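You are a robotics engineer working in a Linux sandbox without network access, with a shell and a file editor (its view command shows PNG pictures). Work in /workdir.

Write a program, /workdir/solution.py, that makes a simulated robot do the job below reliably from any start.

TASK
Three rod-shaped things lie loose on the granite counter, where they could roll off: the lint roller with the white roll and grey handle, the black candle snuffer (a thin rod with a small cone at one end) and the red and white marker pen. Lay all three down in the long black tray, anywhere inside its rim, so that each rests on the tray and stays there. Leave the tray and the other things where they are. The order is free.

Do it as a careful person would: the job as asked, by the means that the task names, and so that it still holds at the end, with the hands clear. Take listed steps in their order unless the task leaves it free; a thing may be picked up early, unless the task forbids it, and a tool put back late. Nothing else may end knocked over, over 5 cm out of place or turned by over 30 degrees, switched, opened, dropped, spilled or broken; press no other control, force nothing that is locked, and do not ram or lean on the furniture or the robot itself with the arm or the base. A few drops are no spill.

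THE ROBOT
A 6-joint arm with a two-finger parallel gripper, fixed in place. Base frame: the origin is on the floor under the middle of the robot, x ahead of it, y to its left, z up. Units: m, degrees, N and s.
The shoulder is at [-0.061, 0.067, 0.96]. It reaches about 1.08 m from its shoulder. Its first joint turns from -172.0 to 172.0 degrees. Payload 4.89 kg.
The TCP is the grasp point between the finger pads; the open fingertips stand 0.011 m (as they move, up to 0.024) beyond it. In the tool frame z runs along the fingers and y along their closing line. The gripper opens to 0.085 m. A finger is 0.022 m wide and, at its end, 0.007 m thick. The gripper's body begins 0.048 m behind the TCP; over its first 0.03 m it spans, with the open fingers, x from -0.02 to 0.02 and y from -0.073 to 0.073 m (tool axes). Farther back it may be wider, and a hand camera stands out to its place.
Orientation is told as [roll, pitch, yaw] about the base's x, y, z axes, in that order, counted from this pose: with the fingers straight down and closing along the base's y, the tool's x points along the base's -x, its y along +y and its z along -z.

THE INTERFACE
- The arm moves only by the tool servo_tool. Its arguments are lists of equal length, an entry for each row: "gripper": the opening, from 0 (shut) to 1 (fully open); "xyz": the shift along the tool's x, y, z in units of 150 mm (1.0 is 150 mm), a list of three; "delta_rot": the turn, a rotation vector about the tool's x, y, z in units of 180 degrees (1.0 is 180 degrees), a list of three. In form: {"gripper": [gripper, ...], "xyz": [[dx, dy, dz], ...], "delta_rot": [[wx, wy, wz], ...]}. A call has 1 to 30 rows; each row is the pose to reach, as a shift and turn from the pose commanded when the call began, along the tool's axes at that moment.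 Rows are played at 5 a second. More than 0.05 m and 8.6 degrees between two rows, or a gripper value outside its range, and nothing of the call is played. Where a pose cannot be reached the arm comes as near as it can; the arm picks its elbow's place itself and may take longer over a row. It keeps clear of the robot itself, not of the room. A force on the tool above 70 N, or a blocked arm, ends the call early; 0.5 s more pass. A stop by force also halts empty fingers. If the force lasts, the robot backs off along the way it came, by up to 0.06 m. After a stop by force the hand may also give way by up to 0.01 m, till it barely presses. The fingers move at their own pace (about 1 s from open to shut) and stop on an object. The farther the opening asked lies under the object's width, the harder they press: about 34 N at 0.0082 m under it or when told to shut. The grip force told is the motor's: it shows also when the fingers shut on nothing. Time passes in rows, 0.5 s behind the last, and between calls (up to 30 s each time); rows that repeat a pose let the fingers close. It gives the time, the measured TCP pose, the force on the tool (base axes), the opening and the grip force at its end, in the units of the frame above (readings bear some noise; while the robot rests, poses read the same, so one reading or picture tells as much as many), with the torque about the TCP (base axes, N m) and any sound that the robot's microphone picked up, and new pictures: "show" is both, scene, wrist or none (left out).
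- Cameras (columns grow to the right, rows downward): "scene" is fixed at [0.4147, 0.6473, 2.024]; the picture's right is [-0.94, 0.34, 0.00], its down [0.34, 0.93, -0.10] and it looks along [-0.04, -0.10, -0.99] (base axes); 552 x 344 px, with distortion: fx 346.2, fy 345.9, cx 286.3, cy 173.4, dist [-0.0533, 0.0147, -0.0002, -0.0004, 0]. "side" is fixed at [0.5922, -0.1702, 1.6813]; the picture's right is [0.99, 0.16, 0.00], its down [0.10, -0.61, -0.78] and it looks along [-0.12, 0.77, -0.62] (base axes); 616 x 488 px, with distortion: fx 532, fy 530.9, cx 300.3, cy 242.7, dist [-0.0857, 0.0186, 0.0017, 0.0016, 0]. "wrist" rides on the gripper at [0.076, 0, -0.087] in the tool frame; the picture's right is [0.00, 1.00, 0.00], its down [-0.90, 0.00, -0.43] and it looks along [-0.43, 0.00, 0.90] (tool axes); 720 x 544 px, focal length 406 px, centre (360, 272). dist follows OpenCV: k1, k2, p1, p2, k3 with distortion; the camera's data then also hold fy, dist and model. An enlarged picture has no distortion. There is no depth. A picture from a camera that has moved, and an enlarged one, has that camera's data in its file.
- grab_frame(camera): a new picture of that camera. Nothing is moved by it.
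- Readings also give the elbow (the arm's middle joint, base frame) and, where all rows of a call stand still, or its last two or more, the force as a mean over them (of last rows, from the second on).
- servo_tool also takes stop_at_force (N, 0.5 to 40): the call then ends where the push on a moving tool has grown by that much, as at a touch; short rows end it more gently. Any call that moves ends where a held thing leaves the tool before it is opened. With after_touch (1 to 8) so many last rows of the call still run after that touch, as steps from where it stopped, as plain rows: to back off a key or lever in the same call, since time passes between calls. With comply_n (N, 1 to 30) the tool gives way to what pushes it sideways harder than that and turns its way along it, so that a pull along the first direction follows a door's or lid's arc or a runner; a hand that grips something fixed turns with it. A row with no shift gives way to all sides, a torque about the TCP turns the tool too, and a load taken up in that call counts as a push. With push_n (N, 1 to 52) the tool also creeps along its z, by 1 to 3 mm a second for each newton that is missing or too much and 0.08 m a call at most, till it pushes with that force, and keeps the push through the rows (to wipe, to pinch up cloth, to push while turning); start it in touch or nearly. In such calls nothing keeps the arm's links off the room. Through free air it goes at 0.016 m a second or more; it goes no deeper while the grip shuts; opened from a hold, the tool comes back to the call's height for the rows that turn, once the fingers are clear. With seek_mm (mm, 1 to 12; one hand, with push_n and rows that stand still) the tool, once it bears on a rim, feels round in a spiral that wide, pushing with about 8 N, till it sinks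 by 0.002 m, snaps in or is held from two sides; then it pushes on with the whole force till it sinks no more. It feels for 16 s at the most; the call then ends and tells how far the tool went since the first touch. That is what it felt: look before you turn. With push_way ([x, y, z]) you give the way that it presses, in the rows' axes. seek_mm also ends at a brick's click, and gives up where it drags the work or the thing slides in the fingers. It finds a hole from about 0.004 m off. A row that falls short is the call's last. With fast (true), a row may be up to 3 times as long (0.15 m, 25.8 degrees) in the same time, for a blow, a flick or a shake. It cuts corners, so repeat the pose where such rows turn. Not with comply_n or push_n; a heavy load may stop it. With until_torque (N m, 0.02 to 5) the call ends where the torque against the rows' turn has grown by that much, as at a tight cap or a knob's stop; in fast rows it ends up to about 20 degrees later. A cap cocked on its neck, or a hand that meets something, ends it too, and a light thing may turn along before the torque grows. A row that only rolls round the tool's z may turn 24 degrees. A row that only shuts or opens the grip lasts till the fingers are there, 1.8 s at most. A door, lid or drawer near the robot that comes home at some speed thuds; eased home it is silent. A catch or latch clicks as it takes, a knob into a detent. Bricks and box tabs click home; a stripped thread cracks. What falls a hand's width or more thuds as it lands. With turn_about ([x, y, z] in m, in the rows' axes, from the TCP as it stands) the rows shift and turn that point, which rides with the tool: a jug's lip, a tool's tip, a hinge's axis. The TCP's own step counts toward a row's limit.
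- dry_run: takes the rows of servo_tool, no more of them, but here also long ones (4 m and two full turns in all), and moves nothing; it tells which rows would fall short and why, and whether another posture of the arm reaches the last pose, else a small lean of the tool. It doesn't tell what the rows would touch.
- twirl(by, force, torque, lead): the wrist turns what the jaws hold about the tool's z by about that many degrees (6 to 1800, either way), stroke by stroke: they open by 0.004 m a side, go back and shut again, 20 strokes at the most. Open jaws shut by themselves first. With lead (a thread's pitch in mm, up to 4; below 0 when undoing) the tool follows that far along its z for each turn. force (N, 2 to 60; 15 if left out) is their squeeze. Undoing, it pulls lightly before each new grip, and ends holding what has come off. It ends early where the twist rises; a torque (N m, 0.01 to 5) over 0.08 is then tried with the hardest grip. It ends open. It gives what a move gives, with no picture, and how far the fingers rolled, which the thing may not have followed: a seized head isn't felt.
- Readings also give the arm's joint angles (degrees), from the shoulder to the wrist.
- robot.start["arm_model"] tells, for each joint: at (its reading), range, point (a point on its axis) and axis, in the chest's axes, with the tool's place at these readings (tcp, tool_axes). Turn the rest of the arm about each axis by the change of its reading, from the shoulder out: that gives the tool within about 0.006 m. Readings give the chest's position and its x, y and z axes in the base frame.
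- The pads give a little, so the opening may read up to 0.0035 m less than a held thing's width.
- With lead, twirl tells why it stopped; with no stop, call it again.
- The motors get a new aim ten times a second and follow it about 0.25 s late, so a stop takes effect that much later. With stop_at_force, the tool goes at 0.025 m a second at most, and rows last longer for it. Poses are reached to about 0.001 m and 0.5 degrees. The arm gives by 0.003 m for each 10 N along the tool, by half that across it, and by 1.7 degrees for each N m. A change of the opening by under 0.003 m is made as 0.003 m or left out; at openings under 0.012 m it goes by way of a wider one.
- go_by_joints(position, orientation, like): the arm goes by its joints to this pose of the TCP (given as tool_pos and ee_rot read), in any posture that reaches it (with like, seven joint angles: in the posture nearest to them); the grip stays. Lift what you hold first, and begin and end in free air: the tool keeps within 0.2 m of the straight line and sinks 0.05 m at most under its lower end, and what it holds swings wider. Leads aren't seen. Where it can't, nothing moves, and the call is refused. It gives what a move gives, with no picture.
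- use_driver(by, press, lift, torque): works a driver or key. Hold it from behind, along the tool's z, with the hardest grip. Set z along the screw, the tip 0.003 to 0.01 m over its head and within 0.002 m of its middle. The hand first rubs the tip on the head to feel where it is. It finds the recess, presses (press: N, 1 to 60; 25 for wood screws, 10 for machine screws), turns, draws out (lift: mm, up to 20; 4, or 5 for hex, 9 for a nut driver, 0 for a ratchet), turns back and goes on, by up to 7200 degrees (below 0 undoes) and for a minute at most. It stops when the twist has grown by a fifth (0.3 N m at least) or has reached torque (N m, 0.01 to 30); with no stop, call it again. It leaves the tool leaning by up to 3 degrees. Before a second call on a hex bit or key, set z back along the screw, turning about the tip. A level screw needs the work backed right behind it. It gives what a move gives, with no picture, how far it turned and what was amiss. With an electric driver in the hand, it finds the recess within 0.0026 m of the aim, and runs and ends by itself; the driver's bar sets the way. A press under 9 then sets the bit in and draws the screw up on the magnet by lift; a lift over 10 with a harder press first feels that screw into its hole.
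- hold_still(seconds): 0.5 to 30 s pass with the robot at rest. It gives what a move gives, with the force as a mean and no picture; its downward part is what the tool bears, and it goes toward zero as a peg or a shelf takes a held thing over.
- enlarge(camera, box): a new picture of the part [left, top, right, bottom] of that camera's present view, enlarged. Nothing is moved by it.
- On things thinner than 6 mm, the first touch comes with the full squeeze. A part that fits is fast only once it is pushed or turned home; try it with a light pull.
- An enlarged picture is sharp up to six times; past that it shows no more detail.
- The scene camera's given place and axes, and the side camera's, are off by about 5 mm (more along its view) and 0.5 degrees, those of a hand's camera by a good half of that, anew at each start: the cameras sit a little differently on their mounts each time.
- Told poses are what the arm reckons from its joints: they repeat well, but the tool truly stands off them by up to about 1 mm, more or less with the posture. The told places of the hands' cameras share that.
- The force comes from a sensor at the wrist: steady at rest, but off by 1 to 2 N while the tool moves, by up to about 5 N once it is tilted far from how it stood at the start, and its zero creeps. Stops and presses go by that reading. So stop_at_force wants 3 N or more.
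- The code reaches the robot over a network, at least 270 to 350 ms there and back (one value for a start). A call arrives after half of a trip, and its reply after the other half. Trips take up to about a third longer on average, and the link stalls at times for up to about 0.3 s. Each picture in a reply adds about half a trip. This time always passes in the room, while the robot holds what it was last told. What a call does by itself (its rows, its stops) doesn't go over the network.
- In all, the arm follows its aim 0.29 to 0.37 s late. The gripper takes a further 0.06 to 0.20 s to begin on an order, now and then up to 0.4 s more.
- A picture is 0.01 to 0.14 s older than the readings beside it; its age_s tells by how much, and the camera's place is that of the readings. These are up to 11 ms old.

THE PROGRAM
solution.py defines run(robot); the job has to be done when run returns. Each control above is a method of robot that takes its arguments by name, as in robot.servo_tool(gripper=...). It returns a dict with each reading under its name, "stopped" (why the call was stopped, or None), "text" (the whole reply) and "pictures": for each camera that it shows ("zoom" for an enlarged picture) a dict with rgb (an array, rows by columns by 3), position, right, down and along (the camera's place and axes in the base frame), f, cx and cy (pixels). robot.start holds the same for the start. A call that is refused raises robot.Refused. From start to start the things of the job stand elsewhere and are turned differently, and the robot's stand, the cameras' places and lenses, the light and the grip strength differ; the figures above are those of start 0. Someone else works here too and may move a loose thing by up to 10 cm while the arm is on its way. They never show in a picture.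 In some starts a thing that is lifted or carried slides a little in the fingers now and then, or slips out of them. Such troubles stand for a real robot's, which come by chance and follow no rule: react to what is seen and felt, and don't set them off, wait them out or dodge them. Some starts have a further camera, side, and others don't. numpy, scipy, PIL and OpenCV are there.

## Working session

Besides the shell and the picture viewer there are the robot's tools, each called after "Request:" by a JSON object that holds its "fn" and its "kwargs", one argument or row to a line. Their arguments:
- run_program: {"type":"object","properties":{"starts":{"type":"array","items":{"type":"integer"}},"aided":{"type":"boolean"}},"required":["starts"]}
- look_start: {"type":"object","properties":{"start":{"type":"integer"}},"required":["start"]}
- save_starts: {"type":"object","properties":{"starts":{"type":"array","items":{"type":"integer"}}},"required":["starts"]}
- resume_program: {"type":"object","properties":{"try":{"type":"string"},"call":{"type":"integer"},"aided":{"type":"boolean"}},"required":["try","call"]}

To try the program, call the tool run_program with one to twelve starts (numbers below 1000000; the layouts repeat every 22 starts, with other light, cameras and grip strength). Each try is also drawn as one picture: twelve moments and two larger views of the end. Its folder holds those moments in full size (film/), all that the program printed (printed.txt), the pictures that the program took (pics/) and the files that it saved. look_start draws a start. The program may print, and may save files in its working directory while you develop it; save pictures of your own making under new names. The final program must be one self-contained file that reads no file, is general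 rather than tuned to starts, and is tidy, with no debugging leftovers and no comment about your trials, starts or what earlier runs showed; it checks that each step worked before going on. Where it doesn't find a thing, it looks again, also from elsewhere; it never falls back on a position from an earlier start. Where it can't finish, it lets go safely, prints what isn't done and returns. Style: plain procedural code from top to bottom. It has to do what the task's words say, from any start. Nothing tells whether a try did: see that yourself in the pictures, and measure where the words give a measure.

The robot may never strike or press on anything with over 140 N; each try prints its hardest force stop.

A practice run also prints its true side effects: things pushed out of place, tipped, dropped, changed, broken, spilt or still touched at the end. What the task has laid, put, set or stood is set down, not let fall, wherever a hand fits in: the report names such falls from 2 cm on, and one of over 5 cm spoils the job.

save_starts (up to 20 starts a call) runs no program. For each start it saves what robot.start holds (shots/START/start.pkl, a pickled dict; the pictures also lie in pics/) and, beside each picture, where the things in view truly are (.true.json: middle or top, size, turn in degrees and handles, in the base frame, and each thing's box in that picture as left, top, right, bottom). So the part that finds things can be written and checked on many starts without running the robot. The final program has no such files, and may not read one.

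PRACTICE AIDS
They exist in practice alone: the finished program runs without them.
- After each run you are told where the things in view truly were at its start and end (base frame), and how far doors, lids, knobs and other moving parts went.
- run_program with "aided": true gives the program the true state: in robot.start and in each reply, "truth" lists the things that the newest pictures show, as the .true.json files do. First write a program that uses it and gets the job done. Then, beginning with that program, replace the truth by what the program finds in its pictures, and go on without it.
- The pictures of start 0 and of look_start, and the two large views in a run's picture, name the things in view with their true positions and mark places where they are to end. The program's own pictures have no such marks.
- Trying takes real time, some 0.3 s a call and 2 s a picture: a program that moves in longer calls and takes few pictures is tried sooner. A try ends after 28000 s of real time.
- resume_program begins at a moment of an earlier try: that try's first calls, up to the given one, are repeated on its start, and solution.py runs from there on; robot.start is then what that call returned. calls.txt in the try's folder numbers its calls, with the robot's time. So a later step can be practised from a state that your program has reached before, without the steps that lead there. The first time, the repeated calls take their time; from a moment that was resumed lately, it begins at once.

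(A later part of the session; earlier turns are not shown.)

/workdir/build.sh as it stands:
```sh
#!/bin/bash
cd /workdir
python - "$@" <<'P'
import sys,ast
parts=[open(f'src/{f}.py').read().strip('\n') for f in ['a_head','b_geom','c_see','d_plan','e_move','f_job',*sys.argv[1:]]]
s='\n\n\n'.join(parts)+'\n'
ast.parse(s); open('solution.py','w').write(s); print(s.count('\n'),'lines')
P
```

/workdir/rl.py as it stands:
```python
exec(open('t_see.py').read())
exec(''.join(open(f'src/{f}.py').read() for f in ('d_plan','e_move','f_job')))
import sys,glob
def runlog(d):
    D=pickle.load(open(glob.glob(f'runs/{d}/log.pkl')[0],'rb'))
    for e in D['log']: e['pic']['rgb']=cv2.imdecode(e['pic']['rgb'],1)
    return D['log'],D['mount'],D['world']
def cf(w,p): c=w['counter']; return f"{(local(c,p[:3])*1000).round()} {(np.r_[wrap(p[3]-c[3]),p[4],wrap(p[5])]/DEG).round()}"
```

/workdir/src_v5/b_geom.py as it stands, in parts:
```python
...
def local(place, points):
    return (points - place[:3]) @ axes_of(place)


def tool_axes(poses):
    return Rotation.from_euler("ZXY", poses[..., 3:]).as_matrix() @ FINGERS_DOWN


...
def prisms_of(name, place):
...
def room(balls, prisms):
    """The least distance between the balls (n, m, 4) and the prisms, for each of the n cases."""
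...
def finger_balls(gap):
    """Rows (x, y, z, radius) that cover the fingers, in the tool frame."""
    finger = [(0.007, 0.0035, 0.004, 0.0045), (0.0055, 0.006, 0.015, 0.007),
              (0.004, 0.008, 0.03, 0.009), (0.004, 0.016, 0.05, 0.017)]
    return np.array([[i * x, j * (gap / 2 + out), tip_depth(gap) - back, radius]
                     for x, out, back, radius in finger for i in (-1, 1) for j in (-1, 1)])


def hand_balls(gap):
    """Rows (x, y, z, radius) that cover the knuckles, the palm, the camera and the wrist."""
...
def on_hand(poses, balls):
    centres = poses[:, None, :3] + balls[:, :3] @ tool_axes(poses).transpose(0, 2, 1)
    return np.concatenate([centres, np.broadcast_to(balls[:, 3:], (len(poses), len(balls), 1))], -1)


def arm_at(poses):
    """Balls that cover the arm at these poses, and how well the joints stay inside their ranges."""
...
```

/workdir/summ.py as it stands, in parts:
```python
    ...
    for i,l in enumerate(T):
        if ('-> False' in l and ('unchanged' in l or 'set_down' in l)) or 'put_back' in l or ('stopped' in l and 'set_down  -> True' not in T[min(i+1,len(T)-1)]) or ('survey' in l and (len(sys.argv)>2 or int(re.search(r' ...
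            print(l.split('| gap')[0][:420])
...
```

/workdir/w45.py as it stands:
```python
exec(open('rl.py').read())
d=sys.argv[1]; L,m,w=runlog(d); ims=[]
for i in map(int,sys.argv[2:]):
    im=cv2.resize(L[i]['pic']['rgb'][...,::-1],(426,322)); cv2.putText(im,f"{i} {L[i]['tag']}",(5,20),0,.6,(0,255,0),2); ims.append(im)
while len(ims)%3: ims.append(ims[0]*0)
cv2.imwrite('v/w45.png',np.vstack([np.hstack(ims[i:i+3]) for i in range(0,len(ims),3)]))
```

View /workdir/v/w45.png

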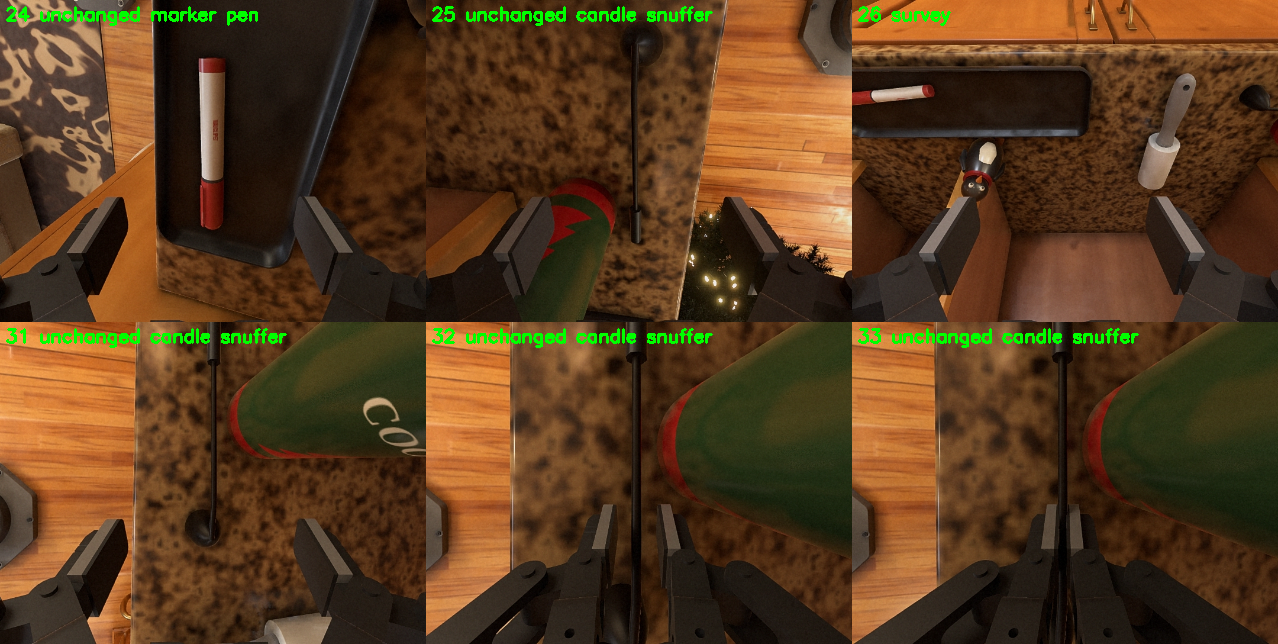

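```bash
cd /workdir && cat > w51.py <<'E'
exec(open('rl.py').read())
L,m,w=runlog('014_start31'); W=L[25]['world']
pose=np.array([0.3693,0.6755,0.9712+.0072,2.3836,-0.1222,0.]); gap=.022
print({k:v for k,v in W.items()})
arm,_=arm_at(pose[None]); B=np.concatenate([on_hand(pose[None],np.vstack([finger_balls(gap),hand_balls(gap)])),arm],1)[0]
for n in W:
    r=np.array([room(b[None,None],prisms_of(n,W[n]))[0] for b in B]); o=np.argsort(r)[:5]; print(n,[(int(i),round(float(r[i]),4)) for i in o])
print(local(np.r_[pose[:3],0,0,0],np.array([0.35,0.781,1.165]))@tool_axes(pose))
E
python w51.py; grep "next_plan  -> candle" runs/*_start9/trace.txt runs/*_start31/trace.txt | cut -c1-220; grep -n "stopped" runs/0{09,10,11,12,13,14}*/trace.txt -A1 | grep -B1 "take  -> False" | cut -c1-200; ls runs/014_start31/film; grep -n " 11[0-9]\.\| 12[0-9]\." runs/014_start31/calls.txt
```

```text
{'counter': array([0.461, 0.496, 0.934, 5.498, 0.   , 0.   ]), 'cookie tin': array([0.349, 0.781, 0.934, 5.498, 0.   , 0.   ]), 'penguin': array([0.769, 0.434, 0.934, 5.498, 0.   , 0.   ]), 'tray': array([0.711, 0.351, 0.934, 5.495, 0.   , 0.   ]), 'marker pen': array([0.772, 0.264, 0.947, 5.6  , 0.   , 0.   ]), 'candle snuffer': array([ 0.359,  0.686,  0.962, 11.781, -0.22 ,  0.   ]), 'lint roller': array([0.519, 0.627, 0.96 , 7.09 , 0.   , 0.   ])}
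counter [(1, 0.0337), (3, 0.0337), (0, 0.0372), (2, 0.0372), (5, 0.0418)]
cookie tin [(23, 0.0265), (19, 0.0267), (25, 0.0271), (24, 0.0273), (26, 0.03)]
penguin [(35, 0.3039), (34, 0.3245), (21, 0.3287), (36, 0.3553), (22, 0.3718)]
tray [(21, 0.1915), (35, 0.2208), (34, 0.2317), (22, 0.2342), (20, 0.249)]
marker pen [(35, 0.3755), (34, 0.3961), (21, 0.4104), (36, 0.4106), (37, 0.4318)]
candle snuffer [(3, 0.006), (1, 0.0064), (7, 0.0074), (5, 0.0077), (4, 0.0081)]
lint roller [(21, 0.0763), (15, 0.1068), (14, 0.108), (20, 0.1097), (17, 0.1104)]
[-0.087 -0.086 -0.177]
runs/009_start9/trace.txt: [70.8] next_plan  -> candle snuffer c=4.0 grip [ 0.015   3.1416  0.     -0.1745  0.0059] gap 0.022 pose [ 0.371   0.6766  0.9711  2.3437  0.     -0.1745] slot [0.0653 0.03  ] h 0.056 | gap 0.08
runs/014_start9/trace.txt: [100.3] next_plan  -> candle snuffer c=5.0 grip [ 0.015   3.1416 -0.1222  0.      0.0059] gap 0.022 pose [ 0.3701  0.6755  0.9712  2.3851 -0.1222  0.    ] slot [0.0638 0.03  ] h 0.054 | gap 0.0
runs/011_start31/trace.txt: [117.8] next_plan  -> candle snuffer c=4.1 grip [ 0.015   3.1416  0.     -0.1745  0.0059] gap 0.022 pose [ 0.3692  0.6756  0.9711  2.3711  0.     -0.1745] slot [0.0653 0.03  ] h 0.056 | gap 0.
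runs/011_start31/trace.txt: [203.2] next_plan  -> candle snuffer c=19.4 grip [-0.01    3.1416  0.2443 -0.1745  0.0224] gap 0.014 pose [ 0.3978  0.5849  0.9636  1.9213  0.2443 -0.1745] slot [-0.0653  0.024 ] h 0.068 | gap
runs/011_start31/trace.txt: [288.0] next_plan  -> candle snuffer c=20.0 grip [-0.075   3.1416  0.      0.      0.0203] gap 0.026 pose [0.3661 0.6473 0.9595 1.9709 0.     0.    ] slot [-0.0653  0.024 ] h 0.072 | gap 0.085
runs/011_start31/trace.txt: [369.5] next_plan  -> candle snuffer c=20.2 grip [-0.035   0.      0.      0.      0.0205] gap 0.022 pose [ 0.382   0.6104  0.9594 -1.1931  0.      0.    ] slot [-0.0327 -0.012 ] h 0.071 | gap
runs/011_start31/trace.txt: [644.8] next_plan  -> candle snuffer c=12.1 grip [0.015  0.     0.     0.     0.0198] gap 0.022 pose [ 0.6898  0.3549  0.9634 -0.7261  0.      0.    ] slot [ 0.0653 -0.024 ] h 0.035 | gap 0.08
runs/014_start31/trace.txt: [96.8] next_plan  -> candle snuffer c=5.0 grip [ 0.015   3.1416 -0.1222  0.      0.0059] gap 0.022 pose [ 0.3693  0.6755  0.9712  2.3836 -0.1222  0.    ] slot [0.0638 0.03  ] h 0.054 | gap 0.0
runs/014_start31/trace.txt: [146.6] next_plan  -> candle snuffer c=7.3 grip [0.035  0.     0.2443 0.3491 0.0059] gap 0.022 pose [ 0.3449  0.7034  0.9751 -0.7385  0.2443  0.3491] slot [0.0638 0.03  ] h 0.074 | gap 0.085 F
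runs/012_start21/trace.txt:56:      stopped: stopped in row 14: the force on the tool changed by as much  [0.5, 0.2, -0.1] short by [-0.0019  0.0089 -0.0426]
runs/012_start21/trace.txt-57- [184.8] take  -> False | gap 0.0852 F [0.3, -0.4, -0.7] z 1.0923 cpu 0.5
--
runs/014_start25/trace.txt:5:      stopped: stopped in row 2: the held thing left the tool; the commande [0.8, -0.5, 0.5] short by [0. 0. 0.]
runs/014_start25/trace.txt-6- [57.1] take  -> False | gap 0.0851 F [0.6, 0.0, -0.3] z 1.0393 cpu 0.8
--
runs/014_start31/trace.txt:30:      stopped: stopped in row 20: the force on the tool changed by as much  [-0.1, 0.0, -0.2] short by [-0.0001  0.0004 -0.0072]
runs/014_start31/trace.txt-31- [125.4] take  -> False | gap 0.085 F [-0.1, -0.1, -0.9] z 1.0685 cpu 0.5
--
runs/014_start33/trace.txt:4:      stopped: stopped in row 19: the force on the tool changed by as much  [0.5, 1.8, 1.7] short by [ 0.0045  0.0002 -0.0155]
runs/014_start33/trace.txt-5- [51.3] take  -> False | gap 0.0851 F [0.5, 1.3, 0.1] z 1.0614 cpu 0.4
00_0s.png
01_34s.png
02_59s.png
03_80s.png
04_111s.png
05_143s.png
06_178s.png
07_222s.png
08_281s.png
09_363s.png
10_467s.png
11_574s.png
57:57 111.1 s servo_tool
58:58 111.4 s grab_frame
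59:59 113.9 s servo_tool
60:60 118.8 s servo_tool
61:61 120.2 s servo_tool
62:62 123.2 s servo_tool
63:63 125.4 s servo_tool
```

```bash
cd /workdir && head -12 runs/014_start33/trace.txt | cut -c1-330; echo; head -13 runs/014_start25/trace.txt | cut -c1-330; echo; sed -n 53,60p runs/012_start21/trace.txt | cut -c1-330; head -30 runs/014_start25/calls.txt | tail -19; python w45.py 014_start33 5 11 12 && cp v/w45.png v/t1.png && python w45.py 014_start25 5 6 7 && python -c "
import cv2,numpy as np
cv2.imwrite('v/w45.png',np.vstack([cv2.imread('v/t1.png'),cv2.imread('v/w45.png')]))"
```

```text
 [21.1] survey  -> pics 0-5 cook [-171.  122.    0.] [0. 0. 0.]; peng [371. 174.   0.] [0. 0. 0.]; tray [388.  75.   0.] [-0.  0.  0.]; mark [98. 45.  9.] [-128.    0.    0.]; cand [-84. 100.  28.] [-82. -13.   0.]; lint [ 72. 242.  25.] [-87.   0.   0.] scores cook 0.57 peng 0.37 tray 0.57 mark 0.70 cand 0.73 lint 0.54 | gap 0.
 [21.1] next_plan  -> marker pen c=10.4 grip [ 0.      3.1416  0.     -0.3491  0.0198] gap 0.036 pose [ 0.5889  0.4939  0.9617  0.1259  0.     -0.3491] slot [0.1047 0.018 ] h 0.041 | gap 0.0851 F [-0.1, 0.8, 0.8] z 1.1939 cpu 1.8
  [37.6] unchanged marker pen -> True pic 5 cook 0.20/0.20 peng 0.31/0.35 tray 0.38/0.41 mark 0.59/0.58 cand 0.20/0.27 lint 0.33/0.33 | gap 0.0851 F [0.5, 0.8, 0.8] z 1.0468 cpu 0.4
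      stopped: stopped in row 19: the force on the tool changed by as much  [0.5, 1.8, 1.7] short by [ 0.0045  0.0002 -0.0155]
 [51.3] take  -> False | gap 0.0851 F [0.5, 1.3, 0.1] z 1.0614 cpu 0.4
 [70.7] survey  -> pics 6-11 cook [-171.  122.    0.] [0. 0. 0.]; peng [371. 173.   0.] [0. 0. 0.]; tray [389.  76.   0.] [0. 0. 0.]; mark [95. 75.  9.] [-129.    0.    0.]; cand [-84.  99.  28.] [-82. -13.   0.]; lint [ 72. 243.  25.] [-87.   0.   0.] scores cook 0.57 peng 0.37 tray 0.57 mark 0.68 cand 0.72 lint 0.56 | gap 0.08
 [70.7] next_plan  -> marker pen c=10.2 grip [0.     0.     0.     0.3491 0.0198] gap 0.036 pose [0.6086 0.5176 0.9617 3.2361 0.     0.3491] slot [0.1046 0.018 ] h 0.041 | gap 0.0851 F [-0.4, 1.1, 0.4] z 1.194 cpu 1.8
  [86.2] unchanged marker pen -> True pic 11 cook 0.20/0.24 peng 0.20/0.20 tray 0.36/0.34 mark 0.62/0.62 cand 0.37/0.37 lint 0.39/0.39 | gap 0.0851 F [0.8, 1.5, 0.6] z 1.0457 cpu 0.4
  [94.4] unchanged marker pen -> True pic 12 cook 0.20/0.20 peng 0.20/0.20 tray 0.30/0.29 mark 0.53/0.56 cand 0.20/0.29 lint 0.33/0.31 | gap 0.0355 F [0.4, 1.8, 1.1] z 0.9612 cpu 0.4
  [97.4] unchanged marker pen -> True pic 13 cook 0.20/0.20 peng 0.20/0.20 tray 0.30/0.29 mark 0.53/0.53 cand 0.20/0.24 lint 0.34/0.34 | gap 0.0167 F [0.2, 1.7, 1.1] z 0.9613 cpu 0.4
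 [97.4] take  -> True | gap 0.0167 F [0.2, 1.7, 1.1] z 0.9613 cpu 1.5
        leg pic 15 mark n 127 dx 0 dz 0 turn 0 best 0.67 gain 0.00 

 [20.9] survey  -> pics 0-5 cook [-304.  123.    0.] [0. 0. 0.]; peng [238. 174.   0.] [0. 0. 0.]; tray [101. 156.   0.] [88.  0.  0.]; mark [-18. 148.   9.] [-68.   0.   0.]; cand [-149.   36.   28.] [174. -13.   0.]; lint [-135.  247.   25.] [-91.   0.   0.] scores cook 0.51 peng 0.37 tray 0.63 mark 0.69 cand 0.61 lint 0.55 | 
 [20.9] next_plan  -> marker pen c=10.6 grip [ 0.      3.1416  0.     -0.5236  0.0215] gap 0.036 pose [ 0.5495  0.6726  0.9616  1.1741  0.     -0.5236] slot [0.1047 0.018 ] h 0.041 | gap 0.0851 F [0.0, 0.3, -0.2] z 1.1932 cpu 1.7
  [40.0] unchanged marker pen -> True pic 5 cook 0.33/0.33 peng 0.20/0.20 tray 0.43/0.43 mark 0.61/0.61 cand 0.36/0.33 lint 0.42/0.43 | gap 0.0851 F [0.6, -1.0, 0.3] z 1.0409 cpu 0.4
  [48.2] unchanged marker pen -> True pic 6 cook 0.20/0.26 peng 0.20/0.20 tray 0.29/0.33 mark 0.13/0.24 cand 0.20/0.25 lint 0.25/0.26 | gap 0.0364 F [0.7, -0.8, 0.7] z 0.9615 cpu 0.4
      stopped: stopped in row 2: the held thing left the tool; the commande [0.8, -0.5, 0.5] short by [0. 0. 0.]
 [57.1] take  -> False | gap 0.0851 F [0.6, 0.0, -0.3] z 1.0393 cpu 0.8
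 [76.0] survey  -> pics 7-12 cook [-304.  124.    0.] [0. 0. 0.]; peng [238. 173.   0.] [0. 0. 0.]; tray [101. 156.   0.] [87.  0.  0.]; mark [-50. 218.   9.] [-66.   0.   0.]; cand [-149.   36.   28.] [174. -13.   0.]; lint [-136.  247.   25.] [-91.   0.   0.] scores cook 0.55 peng 0.37 tray 0.63 mark 0.69 cand 0.61 lint 0.55 |
 [76.0] next_plan  -> marker pen c=10.6 grip [ 0.      3.1416  0.     -0.5236  0.0215] gap 0.036 pose [ 0.5766  0.7449  0.9616  1.2098  0.     -0.5236] slot [0.1047 0.018 ] h 0.041 | gap 0.0851 F [-0.3, -0.1, -0.2] z 1.1933 cpu 1.7
  [90.3] unchanged marker pen -> True pic 12 cook 0.20/0.22 peng 0.20/0.20 tray 0.38/0.37 mark 0.60/0.60 cand 0.20/0.24 lint 0.47/0.47 | gap 0.0851 F [0.6, -0.4, 0.1] z 1.0404 cpu 0.4
  [98.5] unchanged marker pen -> True pic 13 cook 0.20/0.20 peng 0.20/0.20 tray 0.27/0.31 mark 0.46/0.46 cand 0.20/0.26 lint 0.25/0.24 | gap 0.0357 F [1.0, -1.0, 0.4] z 0.9623 cpu 0.4
  [101.1] unchanged marker pen -> True pic 14 cook 0.20/0.20 peng 0.20/0.20 tray 0.28/0.31 mark 0.48/0.48 cand 0.20/0.26 lint 0.25/0.25 | gap 0.0168 F [0.2, -0.7, 0.4] z 0.9614 cpu 0.4
 [101.1] take  -> True | gap 0.0168 F [0.2, -0.7, 0.4] z 0.9614 cpu 1.5
        leg pic 16 mark n 113 dx 0 dz 0 turn 0 best 0.61 gain 0.00 

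 [168.1] lay  -> True | gap 0.0852 F [1.2, -0.3, -1.1] z 1.0583 cpu 3.8
 [168.1] next_plan  -> lint roller c=4.1 grip [ 0.07    3.1416 -0.1222 -0.1745  0.0017] gap 0.071 pose [ 0.5493  0.7234  0.9611  2.3565 -0.1222 -0.1745] slot [-0.0581 -0.    ] h 0.041 | gap 0.0852 F [1.2, -0.3, -1.1] z 1.0583 cpu 0.3
  [173.0] unchanged lint roller -> True pic 47 cook 0.36/0.36 peng 0.20/0.20 tray 0.20/0.24 mark 0.20/0.20 cand 0.20/0.20 lint 0.50/0.50 | gap 0.0852 F [0.3, -0.9, -0.3] z 1.0495 cpu 0.5
      stopped: stopped in row 14: the force on the tool changed by as much  [0.5, 0.2, -0.1] short by [-0.0019  0.0089 -0.0426]
 [184.8] take  -> False | gap 0.0852 F [0.3, -0.4, -0.7] z 1.0923 cpu 0.5
 [205.3] survey  -> pics 48-53 cook [-284.  123.    0.] [0. 0. 0.]; peng [258. 173.   0.] [0. 0. 0.]; tray [275.  75.   0.] [0. 0. 0.]; mark [381.  99.  13.] [173.   0.   0.]; cand [337.  51.  32.] [  3. -13.   0.]; lint [-72. 118.  25.] [1. 0. 0.] scores cook 0.47 peng 0.42 tray 0.67 mark 0.77 cand 0.63 lint 0.79 | gap 0.0852 F
 [205.3] next_plan  -> lint roller c=3.8 grip [0.07   0.     0.     0.     0.0017] gap 0.071 pose [ 0.544   0.6525  0.9612 -0.7697  0.      0.    ] slot [-0.0581  0.    ] h 0.041 | gap 0.0852 F [-0.2, -0.1, 0.4] z 1.1932 cpu 0.3
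  [218.9] unchanged lint roller -> True pic 53 cook 0.20/0.20 peng 0.23/0.23 tray 0.39/0.40 mark 0.20/0.23 cand 0.26/0.31 lint 0.50/0.50 | gap 0.0852 F [0.5, 0.1, 0.0] z 1.0504 cpu 0.5
12 40.0 s servo_tool
13 40.4 s grab_frame
14 42.8 s servo_tool
15 48.2 s servo_tool
16 48.5 s grab_frame
17 50.5 s servo_tool
18 52.4 s servo_tool
19 55.1 s servo_tool
20 57.1 s servo_tool
21 60.0 s servo_tool
22 60.3 s grab_frame
23 63.5 s servo_tool
24 63.8 s grab_frame
25 67.3 s servo_tool
26 67.7 s grab_frame
27 72.4 s servo_tool
28 72.7 s grab_frame
29 76.0 s servo_tool
30 76.3 s grab_frame
```

View /workdir/v/w45.png

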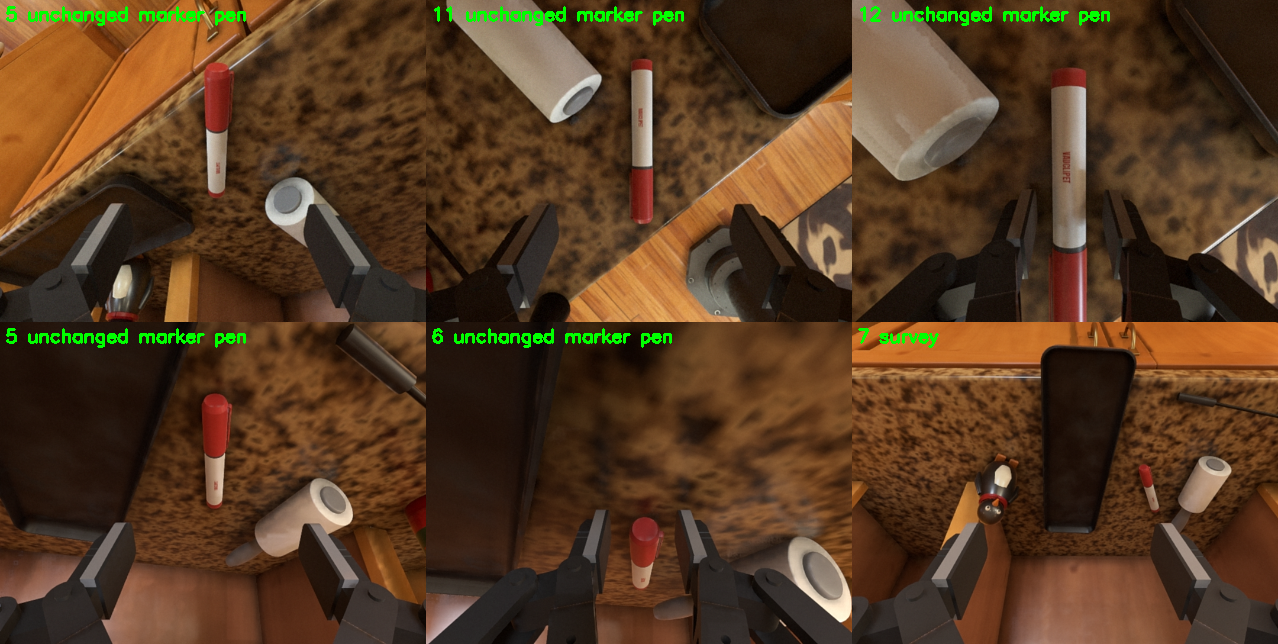

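```bash
cd /workdir && python - <<'E'
import glob,re,collections
R=collections.defaultdict(list)
for f in glob.glob('runs/0[01]*_start*/trace.txt'):
    if int(f[5:8])<9: continue
    T=open(f).read().splitlines()
    for l in T:
        if 'unchanged' in l and ' pic ' in l:
            w=l.split('unchanged ')[1][:4]
            for n,a,b in re.findall(r'(\w{4}) (-?\d\.\d\d)/(-?\d\.\d\d)',l):
                if n==w: R[w,'True' in l].append((float(a),float(b),f[5:-10],l.split(' pic ')[1].split()[0]))
for k,v in sorted(R.items()):
    v.sort(); print(k,len(v),v[:9])
E
```

```text
('cand', False) 4 [(0.11, 0.28, '010_start13', '11'), (0.14, 0.55, '012_start19', '26'), (0.21, 0.54, '013_start18', '36'), (0.24, 0.57, '011_start20', '11')]
('cand', True) 183 [(0.31, 0.34, '013_start16', '27'), (0.33, 0.35, '010_start12', '12'), (0.33, 0.37, '014_start3', '19'), (0.33, 0.42, '010_start13', '19'), (0.34, 0.35, '011_start25', '12'), (0.34, 0.37, '014_start3', '29'), (0.34, 0.41, '013_start1', '33'), (0.35, 0.34, '011_start31', '96'), (0.35, 0.34, '014_start25', '26')]
('lint', False) 3 [(0.08, 0.34, '014_start19', '48'), (0.15, 0.59, '013_start16', '45'), (0.18, 0.24, '009_start3', '16')]
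('lint', True) 192 [(0.15, 0.23, '014_start3', '50'), (0.19, 0.24, '011_start25', '17'), (0.19, 0.24, '014_start3', '49'), (0.21, 0.24, '014_start3', '60'), (0.22, 0.24, '010_start11', '17'), (0.22, 0.24, '014_start25', '46'), (0.22, 0.24, '014_start33', '57'), (0.22, 0.25, '011_start25', '16'), (0.22, 0.28, '014_start33', '56')]
('mark', False) 5 [(0.02, 0.4, '011_start33', '6'), (0.03, 0.32, '012_start25', '6'), (0.07, 0.53, '011_start19', '6'), (0.12, 0.38, '011_start31', '6'), (0.16, 0.44, '009_start5', '6')]
('mark', True) 177 [(0.13, 0.24, '014_start25', '6'), (0.33, 0.34, '009_start5', '16'), (0.34, 0.4, '009_start5', '12'), (0.37, 0.42, '009_start5', '13'), (0.38, 0.41, '009_start5', '14'), (0.44, 0.45, '009_start3', '7'), (0.45, 0.27, '014_start3', '6'), (0.45, 0.45, '011_start14', '7'), (0.45, 0.46, '014_start3', '7')]
('tray', False) 1 [(0.17, 0.35, '011_start19', '31')]
('tray', True) 108 [(0.28, 0.3, '013_start18', '79'), (0.3, 0.31, '010_start10', '18'), (0.31, 0.3, '010_start4', '18'), (0.31, 0.31, '010_start4', '13'), (0.31, 0.31, '011_start15', '18'), (0.31, 0.31, '011_start18', '13'), (0.31, 0.31, '012_start19', '72'), (0.31, 0.31, '014_start19', '94'), (0.31, 0.32, '010_start12', '18')]
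```

```bash
cd /workdir && ./build.sh x_log
```

```text
1246 lines
```

Request:
{"fn": "run_program", "kwargs": {
  "starts": [40,41,42,43,44,45,46,47,48,49,50,51]
}}

```text
start 40: the program ran to its end; ended at 378 s after 193 calls; force stops 0; side effects: none; picture: runs/015_start40/film.png
truly, at the start (base frame, m): candle snuffer middle [0.311, 0.736, 0.956], turned -45.0 degrees; black tray top [0.662, 0.399, 0.938], turned -45.0 degrees; lint roller middle [0.453, 0.658, 0.96], turned 43.0 degrees; marker pen middle [0.496, 0.593, 0.943], turned 45.0 degrees; left stocking holder middle [0.732, -0.102, 0.893], turned -45.0 degrees; stocking loop middle [0.708, -0.128, 0.844], turned -46.0 degrees; long black tray middle [0.662, 0.399, 0.945], turned -45.0 degrees
truly, at the end (base frame, m): candle snuffer middle [0.728, 0.375, 0.96], turned -48.0 degrees; black tray top [0.662, 0.399, 0.938], turned -45.0 degrees; lint roller middle [0.622, 0.441, 0.964], turned 135.0 degrees; marker pen middle [0.72, 0.309, 0.947], turned -39.0 degrees; long black tray middle [0.662, 0.399, 0.945], turned -45.0 degrees; pottery penguin middle [0.717, 0.482, 0.994], turned -75.0 degrees
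The marker pen lies in the tray.
The candle snuffer lies in the tray.
The lint roller lies in the tray.

start 41: the program ran to its end; ended at 287 s after 159 calls; force stops 0; side effects: none; picture: runs/015_start41/film.png
truly, at the start (base frame, m): candle snuffer middle [0.399, 0.789, 0.956], turned -45.0 degrees; black tray top [0.75, 0.453, 0.938], turned -45.0 degrees; lint roller middle [0.542, 0.802, 0.96], turned -45.0 degrees; marker pen middle [0.623, 0.678, 0.943], turned 58.0 degrees
truly, at the end (base frame, m): candle snuffer middle [0.813, 0.43, 0.96], turned -48.0 degrees; black tray top [0.75, 0.453, 0.938], turned -45.0 degrees; lint roller middle [0.709, 0.494, 0.964], turned 137.0 degrees; marker pen middle [0.809, 0.365, 0.947], turned -40.0 degrees; long black tray middle [0.75, 0.453, 0.945], turned -45.0 degrees; pottery penguin middle [0.805, 0.535, 0.994], turned -75.0 degrees
The marker pen lies in the tray.
The candle snuffer lies in the tray.
The lint roller lies in the tray.

start 42: the program ran to its end; ended at 278 s after 158 calls; force stops 0; side effects: none; picture: runs/015_start42/film.png
truly, at the start (base frame, m): candle snuffer middle [0.372, 0.745, 0.956], turned -45.0 degrees; black tray top [0.723, 0.409, 0.938], turned -45.0 degrees; lint roller middle [0.515, 0.758, 0.96], turned -45.0 degrees; marker pen middle [0.53, 0.578, 0.943], turned 23.0 degrees
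truly, at the end (base frame, m): candle snuffer middle [0.789, 0.386, 0.96], turned -49.0 degrees; black tray top [0.723, 0.409, 0.938], turned -45.0 degrees; lint roller middle [0.683, 0.45, 0.964], turned 138.0 degrees; marker pen middle [0.783, 0.321, 0.947], turned -39.0 degrees; long black tray middle [0.723, 0.409, 0.945], turned -45.0 degrees; pottery penguin middle [0.779, 0.491, 0.994], turned -75.0 degrees
The marker pen lies in the tray.
The candle snuffer lies in the tray.
The lint roller lies in the tray.

start 43: the program ran to its end; ended at 336 s after 174 calls; force stops 0; side effects: none; picture: runs/015_start43/film.png
truly, at the start (base frame, m): candle snuffer middle [0.356, 0.761, 0.956], turned -45.0 degrees; black tray top [0.707, 0.424, 0.938], turned -45.0 degrees; lint roller middle [0.499, 0.774, 0.96], turned -45.0 degrees; marker pen middle [0.513, 0.612, 0.943], turned 26.0 degrees
truly, at the end (base frame, m): candle snuffer middle [0.773, 0.402, 0.96], turned -48.0 degrees; black tray top [0.707, 0.424, 0.938], turned -45.0 degrees; lint roller middle [0.666, 0.466, 0.964], turned 138.0 degrees; marker pen middle [0.768, 0.338, 0.947], turned -39.0 degrees; long black tray middle [0.707, 0.424, 0.945], turned -45.0 degrees; pottery penguin middle [0.763, 0.506, 0.994], turned -75.0 degrees
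The marker pen lies in the tray.
The candle snuffer lies in the tray.
The lint roller lies in the tray.

start 44: the program ran to its end; ended at 318 s after 172 calls; force stops 0; side effects: none; picture: runs/015_start44/film.png
truly, at the start (base frame, m): candle snuffer middle [0.349, 0.839, 0.956], turned -45.0 degrees; black tray top [0.7, 0.502, 0.938], turned -45.0 degrees; lint roller middle [0.492, 0.852, 0.96], turned -45.0 degrees; marker pen middle [0.472, 0.719, 0.943], turned -171.0 degrees
truly, at the end (base frame, m): candle snuffer middle [0.765, 0.478, 0.96], turned -48.0 degrees; black tray top [0.7, 0.502, 0.938], turned -45.0 degrees; lint roller middle [0.657, 0.542, 0.964], turned 138.0 degrees; marker pen middle [0.762, 0.415, 0.947], turned 141.0 degrees; long black tray middle [0.7, 0.502, 0.945], turned -45.0 degrees; pottery penguin middle [0.756, 0.584, 0.994], turned -75.0 degrees
The marker pen lies in the tray.
The candle snuffer lies in the tray.
The lint roller lies in the tray.

start 45: the program ran to its end; ended at 273 s after 148 calls; force stops 0; side effects: none; picture: runs/015_start45/film.png
truly, at the start (base frame, m): candle snuffer middle [0.371, 0.675, 0.956], turned -45.0 degrees; black tray top [0.722, 0.339, 0.938], turned -45.0 degrees; lint roller middle [0.548, 0.726, 0.96], turned 153.0 degrees; marker pen middle [0.508, 0.553, 0.943], turned 3.0 degrees; cookie tin lid middle [0.361, 0.77, 1.155], turned -45.0 degrees; tall cookie tin middle [0.361, 0.77, 1.048], turned -45.0 degrees
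truly, at the end (base frame, m): candle snuffer middle [0.79, 0.316, 0.96], turned -48.0 degrees; black tray top [0.722, 0.339, 0.938], turned -45.0 degrees; lint roller middle [0.683, 0.382, 0.964], turned 138.0 degrees; marker pen middle [0.784, 0.252, 0.947], turned -39.0 degrees; long black tray middle [0.722, 0.339, 0.945], turned -45.0 degrees; pottery penguin middle [0.778, 0.421, 0.994], turned -75.0 degrees
The marker pen lies in the tray.
The candle snuffer lies in the tray.
The lint roller lies in the tray.

start 46: the program ran to its end; ended at 395 s after 207 calls; force stops 0; side effects: none; picture: runs/015_start46/film.png
truly, at the start (base frame, m): candle snuffer middle [0.381, 0.666, 0.956], turned -45.0 degrees; black tray top [0.732, 0.329, 0.938], turned -45.0 degrees; lint roller middle [0.524, 0.678, 0.96], turned -45.0 degrees; marker pen middle [0.566, 0.523, 0.943], turned 45.0 degrees
truly, at the end (base frame, m): candle snuffer middle [0.798, 0.307, 0.96], turned -48.0 degrees; black tray top [0.732, 0.329, 0.938], turned -45.0 degrees; lint roller middle [0.693, 0.37, 0.964], turned 138.0 degrees; marker pen middle [0.794, 0.241, 0.947], turned -39.0 degrees; long black tray middle [0.732, 0.329, 0.945], turned -45.0 degrees; pottery penguin middle [0.788, 0.411, 0.994], turned -75.0 degrees
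The marker pen lies in the tray.
The candle snuffer lies in the tray.
The lint roller lies in the tray.

start 47: the program ran to its end; ended at 256 s after 136 calls; force stops 0; side effects: none; picture: runs/015_start47/film.png
truly, at the start (base frame, m): candle snuffer middle [0.382, 0.696, 0.956], turned 129.0 degrees; black tray top [0.643, 0.606, 0.938], turned -137.0 degrees; lint roller middle [0.541, 0.835, 0.96], turned -136.0 degrees; marker pen middle [0.553, 0.684, 0.943], turned -113.0 degrees
truly, at the end (base frame, m): candle snuffer middle [0.708, 0.625, 0.96], turned 45.0 degrees; black tray top [0.643, 0.606, 0.938], turned -137.0 degrees; lint roller middle [0.599, 0.568, 0.964], turned -141.0 degrees; marker pen middle [0.707, 0.691, 0.947], turned -144.0 degrees; pottery penguin middle [0.751, 0.519, 0.994], turned -75.0 degrees; long black tray middle [0.643, 0.606, 0.945], turned -137.0 degrees
The marker pen lies in the tray.
The candle snuffer lies in the tray.
The lint roller lies in the tray.

start 48: the program ran to its end; ended at 278 s after 155 calls; force stops 0; side effects: none; picture: runs/015_start48/film.png
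truly, at the start (base frame, m): candle snuffer middle [0.378, 0.767, 0.956], turned -41.0 degrees; black tray top [0.754, 0.448, 0.938], turned -45.0 degrees; lint roller middle [0.546, 0.798, 0.96], turned -45.0 degrees; marker pen middle [0.516, 0.625, 0.943], turned 125.0 degrees
truly, at the end (base frame, m): candle snuffer middle [0.82, 0.425, 0.96], turned -48.0 degrees; black tray top [0.754, 0.448, 0.938], turned -45.0 degrees; lint roller middle [0.717, 0.489, 0.964], turned 138.0 degrees; marker pen middle [0.816, 0.363, 0.947], turned 141.0 degrees; long black tray middle [0.754, 0.448, 0.945], turned -45.0 degrees; pottery penguin middle [0.809, 0.531, 0.994], turned -75.0 degrees
The marker pen lies in the tray.
The candle snuffer lies in the tray.
The lint roller lies in the tray.

start 49: the program ran to its end; ended at 269 s after 153 calls; force stops 0; side effects: none; picture: runs/015_start49/film.png
truly, at the start (base frame, m): candle snuffer middle [0.282, 0.765, 0.956], turned -45.0 degrees; black tray top [0.633, 0.428, 0.938], turned -45.0 degrees; lint roller middle [0.472, 0.777, 0.96], turned -112.0 degrees; marker pen middle [0.5, 0.646, 0.943], turned 58.0 degrees; cookie tin lid middle [0.272, 0.859, 1.155], turned -45.0 degrees; tall cookie tin middle [0.272, 0.859, 1.048], turned -45.0 degrees
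truly, at the end (base frame, m): candle snuffer middle [0.658, 0.362, 0.96], turned -42.0 degrees; black tray top [0.633, 0.428, 0.938], turned -45.0 degrees; lint roller middle [0.592, 0.47, 0.964], turned 132.0 degrees; marker pen middle [0.721, 0.369, 0.947], turned 129.0 degrees; long black tray middle [0.633, 0.428, 0.945], turned -45.0 degrees; pottery penguin middle [0.688, 0.511, 0.994], turned -75.0 degrees
The marker pen lies in the tray.
The candle snuffer lies in the tray.
The lint roller lies in the tray.

start 50: the program ran to its end; ended at 344 s after 180 calls; force stops 0; side effects: none; picture: runs/015_start50/film.png
truly, at the start (base frame, m): candle snuffer middle [0.414, 0.598, 0.956], turned 143.0 degrees; black tray top [0.729, 0.332, 0.938], turned -45.0 degrees; lint roller middle [0.581, 0.67, 0.96], turned -149.0 degrees; marker pen middle [0.563, 0.526, 0.943], turned 45.0 degrees
truly, at the end (base frame, m): candle snuffer middle [0.795, 0.312, 0.96], turned -48.0 degrees; black tray top [0.729, 0.332, 0.938], turned -45.0 degrees; lint roller middle [0.689, 0.375, 0.964], turned 138.0 degrees; marker pen middle [0.789, 0.245, 0.947], turned -39.0 degrees; long black tray middle [0.729, 0.332, 0.945], turned -45.0 degrees; pottery penguin middle [0.785, 0.414, 0.994], turned -75.0 degrees
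The marker pen lies in the tray.
The candle snuffer lies in the tray.
The lint roller lies in the tray.

start 51: the program ran to its end; ended at 310 s after 162 calls; force stops 0; side effects: none; picture: runs/015_start51/film.png
truly, at the start (base frame, m): candle snuffer middle [0.387, 0.73, 0.956], turned -45.0 degrees; black tray top [0.738, 0.393, 0.938], turned -45.0 degrees; lint roller middle [0.511, 0.728, 0.96], turned 127.0 degrees; marker pen middle [0.522, 0.578, 0.943], turned 132.0 degrees
truly, at the end (base frame, m): candle snuffer middle [0.74, 0.349, 0.96], turned -42.0 degrees; black tray top [0.738, 0.393, 0.938], turned -45.0 degrees; lint roller middle [0.701, 0.439, 0.964], turned 129.0 degrees; marker pen middle [0.827, 0.334, 0.947], turned 129.0 degrees; long black tray middle [0.738, 0.393, 0.945], turned -45.0 degrees; pottery penguin middle [0.794, 0.476, 0.994], turned -75.0 degrees
The marker pen lies in the tray.
The candle snuffer lies in the tray.
The lint roller lies in the tray.
```

```bash
cd /workdir; ls runs/015_start40; sed -i "s/ or ('stopped' in l and 'set_down  -> True' not in T\[min(i+1,len(T)-1)\])/ or 'SAG' in l or 'take  -> False' in l or ('stopped' in l and 'lower  -> True' not in T[min(i+1,len(T)-1)])/" summ.py && python summ.py 015 | cut -c1-260
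```

```text
calls.txt
film
film.png
log.pkl
pics
printed.txt
solution.py
trace.txt
== runs/015_start40
      stopped: stopped in row 5: the held thing left the tool; the commande [-0.2, -2.1, 12.8] short by [ 0.0001  0.0004 -0.0073]
      stopped: stopped in row 5: the held thing left the tool; the commande [-0.5, 1.8, 10.1] short by [ 0.0005 -0.0006 -0.0088]
   surveys 4 min scores {'cook': 0.53, 'peng': 0.36, 'tray': 0.63, 'mark': 0.68, 'cand': 0.61, 'lint': 0.66} margins 0.07 0.14
== runs/015_start41
   set down off by -0.0059   [178.3] set_down  
   set down off by 0.0062   [258.2] set_down  
   surveys 2 min scores {'cook': 0.45, 'peng': 0.42, 'tray': 0.65, 'mark': 0.76, 'cand': 0.63, 'lint': 0.75} margins 0.06 0.08
== runs/015_start42
   surveys 2 min scores {'cook': 0.51, 'peng': 0.42, 'tray': 0.61, 'mark': 0.71, 'cand': 0.62, 'lint': 0.74} margins 0.07 0.06
== runs/015_start43
  [115.7] unchanged candle snuffer -> False pic 24 cook 0.20/0.20 peng 0.20/0.20 tray 0.20/0.20 mark 0.20/0.20 cand 0.10/0.29 
 [122.9] take  -> False 
   surveys 3 min scores {'cook': 0.43, 'peng': 0.39, 'tray': 0.61, 'mark': 0.71, 'cand': 0.63, 'lint': 0.72} margins 0.04 0.06
== runs/015_start44
      stopped: stopped in row 12: the force on the tool changed by as much  [0.5, 0.6, 2.0] short by [ 0.0059  0.0192 -0.0478]
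 [194.9] take  -> False 
   surveys 3 min scores {'cook': 0.46, 'peng': 0.43, 'tray': 0.62, 'mark': 0.74, 'cand': 0.68, 'lint': 0.67} margins 0.01 0.08
== runs/015_start45
   surveys 2 min scores {'cook': 0.47, 'peng': 0.41, 'tray': 0.63, 'mark': 0.75, 'cand': 0.63, 'lint': 0.68} margins 0.04 0.06
== runs/015_start46
      stopped: stopped in row 5: the held thing left the tool; the commande [0.3, -0.5, -1.0] short by [-0.0001 -0.0001  0.0004]
      stopped: stopped in row 5: the held thing left the tool; the commande [0.1, 0.5, -0.8] short by [-0.0003  0.     -0.0005]
   surveys 4 min scores {'cook': 0.47, 'peng': 0.4, 'tray': 0.64, 'mark': 0.74, 'cand': 0.63, 'lint': 0.74} margins 0.04 0.08
== runs/015_start47
  [91.5] unchanged candle snuffer -> False pic 18 cook 0.20/0.21 peng 0.20/0.20 tray 0.20/0.25 mark 0.20/0.20 cand 0.10/0.39 
 [98.5] take  -> False 
   surveys 3 min scores {'cook': 0.53, 'peng': 0.38, 'tray': 0.62, 'mark': 0.62, 'cand': 0.59, 'lint': 0.57} margins 0.04 0.10
== runs/015_start48
   surveys 2 min scores {'cook': 0.47, 'peng': 0.38, 'tray': 0.63, 'mark': 0.64, 'cand': 0.61, 'lint': 0.69} margins 0.02 0.09
== runs/015_start49
   surveys 2 min scores {'cook': 0.47, 'peng': 0.4, 'tray': 0.65, 'mark': 0.69, 'cand': 0.61, 'lint': 0.62} margins 0.02 0.08
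== runs/015_start50
  [219.4] unchanged lint roller -> False pic 53 cook 0.20/0.20 peng 0.20/0.21 tray 0.21/0.27 mark 0.20/0.20 cand 0.20/0.24 lint 0.04/0.41 
 [219.4] take  -> False 
   surveys 3 min scores {'cook': 0.5, 'peng': 0.37, 'tray': 0.58, 'mark': 0.69, 'cand': 0.61, 'lint': 0.54} margins 0.04 0.21
== runs/015_start51
      stopped: stopped in row 15: the force on the tool changed by as much  [0.4, -0.3, 1.3] short by [-0.005   0.0037 -0.0312]
 [117.9] take  -> False 
 [150.7] survey  -> pics 24-31 cook [-243.  124.    0.] [0. 0. 0.]; peng [299. 172.   0.] [0. 0. 0.]; tray [318.  74.   0.] [0. 0. 0.]; mark [421.  93.  13.] [173.   0.   0.]; cand [-225.   49.   28.] [ -1. -13.   0.]; lint [-80. 149.  25.] [171.   0.   0.] sc
   surveys 3 min scores {'cook': 0.53, 'peng': 0.39, 'tray': 0.61, 'mark': 0.65, 'cand': 0.62, 'lint': 0.7} margins 0.04 0.07
```

```bash
cd /workdir && grep -v "leg pic" runs/015_start51/trace.txt | sed -n '1p;13,19p' | sed 's/| gap.*//' | cut -c1-330; grep -v "leg pic" runs/015_start44/trace.txt | grep -A3 "0.0478" | sed 's/| gap.*//' | cut -c1-330; head -1 runs/015_start44/trace.txt | cut -c1-250; grep -v "leg pic" runs/015_start46/trace.txt | grep -A4 "held thing" | grep "survey\|held" | cut -c1-250
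```

```text
 [20.5] survey  -> pics 0-5 cook [-243.  123.    0.] [0. 0. 0.]; peng [298. 173.   0.] [0. 0. 0.]; tray [317.  74.   0.] [0. 0. 0.]; mark [33. 49.  9.] [177.   0.   0.]; cand [-169.   63.   28.] [ -0. -13.   0.]; lint [-80. 149.  25.] [171.   0.   0.] scores cook 0.55 peng 0.40 tray 0.61 mark 0.76 cand 0.65 lint 0.72 
 [97.0] lay  -> True 
 [97.0] next_plan  -> candle snuffer c=4.4 grip [ 0.015   3.1416  0.     -0.1745  0.0059] gap 0.022 pose [ 0.4008  0.7164  0.9711  2.3493  0.     -0.1745] slot [ 0.0638 -0.03  ] h 0.044 
  [105.0] unchanged candle snuffer -> True pic 23 cook 0.39/0.39 peng 0.20/0.20 tray 0.20/0.20 mark 0.20/0.20 cand 0.52/0.53 lint 0.51/0.52 
      stopped: stopped in row 15: the force on the tool changed by as much  [0.4, -0.3, 1.3] short by [-0.005   0.0037 -0.0312]
 [117.9] take  -> False 
 [150.7] survey  -> pics 24-31 cook [-243.  124.    0.] [0. 0. 0.]; peng [299. 172.   0.] [0. 0. 0.]; tray [318.  74.   0.] [0. 0. 0.]; mark [421.  93.  13.] [173.   0.   0.]; cand [-225.   49.   28.] [ -1. -13.   0.]; lint [-80. 149.  25.] [171.   0.   0.] scores cook 0.55 peng 0.39 tray 0.62 mark 0.75 mark 0.71 cand 0.69 lint 
 [150.7] next_plan  -> candle snuffer c=5.1 grip [ 0.035   3.1416 -0.1222 -0.1745  0.0059] gap 0.022 pose [ 0.364   0.7315  0.9754  2.3586 -0.1222 -0.1745] slot [ 0.0319 -0.03  ] h 0.044 
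      stopped: stopped in row 12: the force on the tool changed by as much  [0.5, 0.6, 2.0] short by [ 0.0059  0.0192 -0.0478]
 [194.9] take  -> False 
 [215.7] survey  -> pics 48-53 cook [-295.  123.    0.] [0. 0. 0.]; peng [247. 172.   0.] [0. 0. 0.]; tray [265.  72.   0.] [0. 0. 0.]; mark [369.  54.  13.] [-174.    0.    0.]; cand [327. 103.  32.] [ -3. -13.   0.]; lint [-107.  125.   25.] [4. 0. 0.] scores cook 0.52 peng 0.43 tray 0.62 mark 0.76 cand 0.68 lint 0.67 
 [215.7] next_plan  -> lint roller c=3.3 grip [0.03   0.     0.2443 0.     0.0033] gap 0.071 pose [ 0.4961  0.7807  0.9627 -0.7175  0.2443  0.    ] slot [-0.0581  0.    ] h 0.041 
 [21.0] survey  -> pics 0-5 cook [-294.  122.    0.] [0. 0. 0.]; peng [247. 174.   0.] [0. 0. 0.]; tray [264.  72.   0.] [0. 0. 0.]; mark [-49.  64.   9.] [-126.    0.    0.]; cand [-221.   63.   28.] [ -0. -13.   0.]; lint [-130.  174.   25.] [0. 0.
      stopped: stopped in row 5: the held thing left the tool; the commande [0.3, -0.5, -1.0] short by [-0.0001 -0.0001  0.0004]
 [154.0] survey  -> pics 30-35 cook [-252.  123.    0.] [0. 0. 0.]; peng [291. 173.   0.] [0. 0. 0.]; tray [309.  75.   0.] [0. 0. 0.]; mark [414.  57.  13.] [6. 0. 0.]; cand [-180.   59.   28.] [  1. -13.   0.]; lint [-85. 173.  25.] [0. 0. 0.] scor
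      stopped: stopped in row 5: the held thing left the tool; the commande [0.1, 0.5, -0.8] short by [-0.0003  0.     -0.0005]
 [214.3] survey  -> pics 41-46 cook [-251.  123.    0.] [0. 0. 0.]; peng [292. 173.   0.] [0. 0. 0.]; tray [309.  75.   0.] [0. 0. 0.]; mark [414.  57.  13.] [6. 0. 0.]; cand [-125.   58.   28.] [ -0. -13.   0.]; lint [-85. 173.  25.] [0. 0. 0.] scor
```

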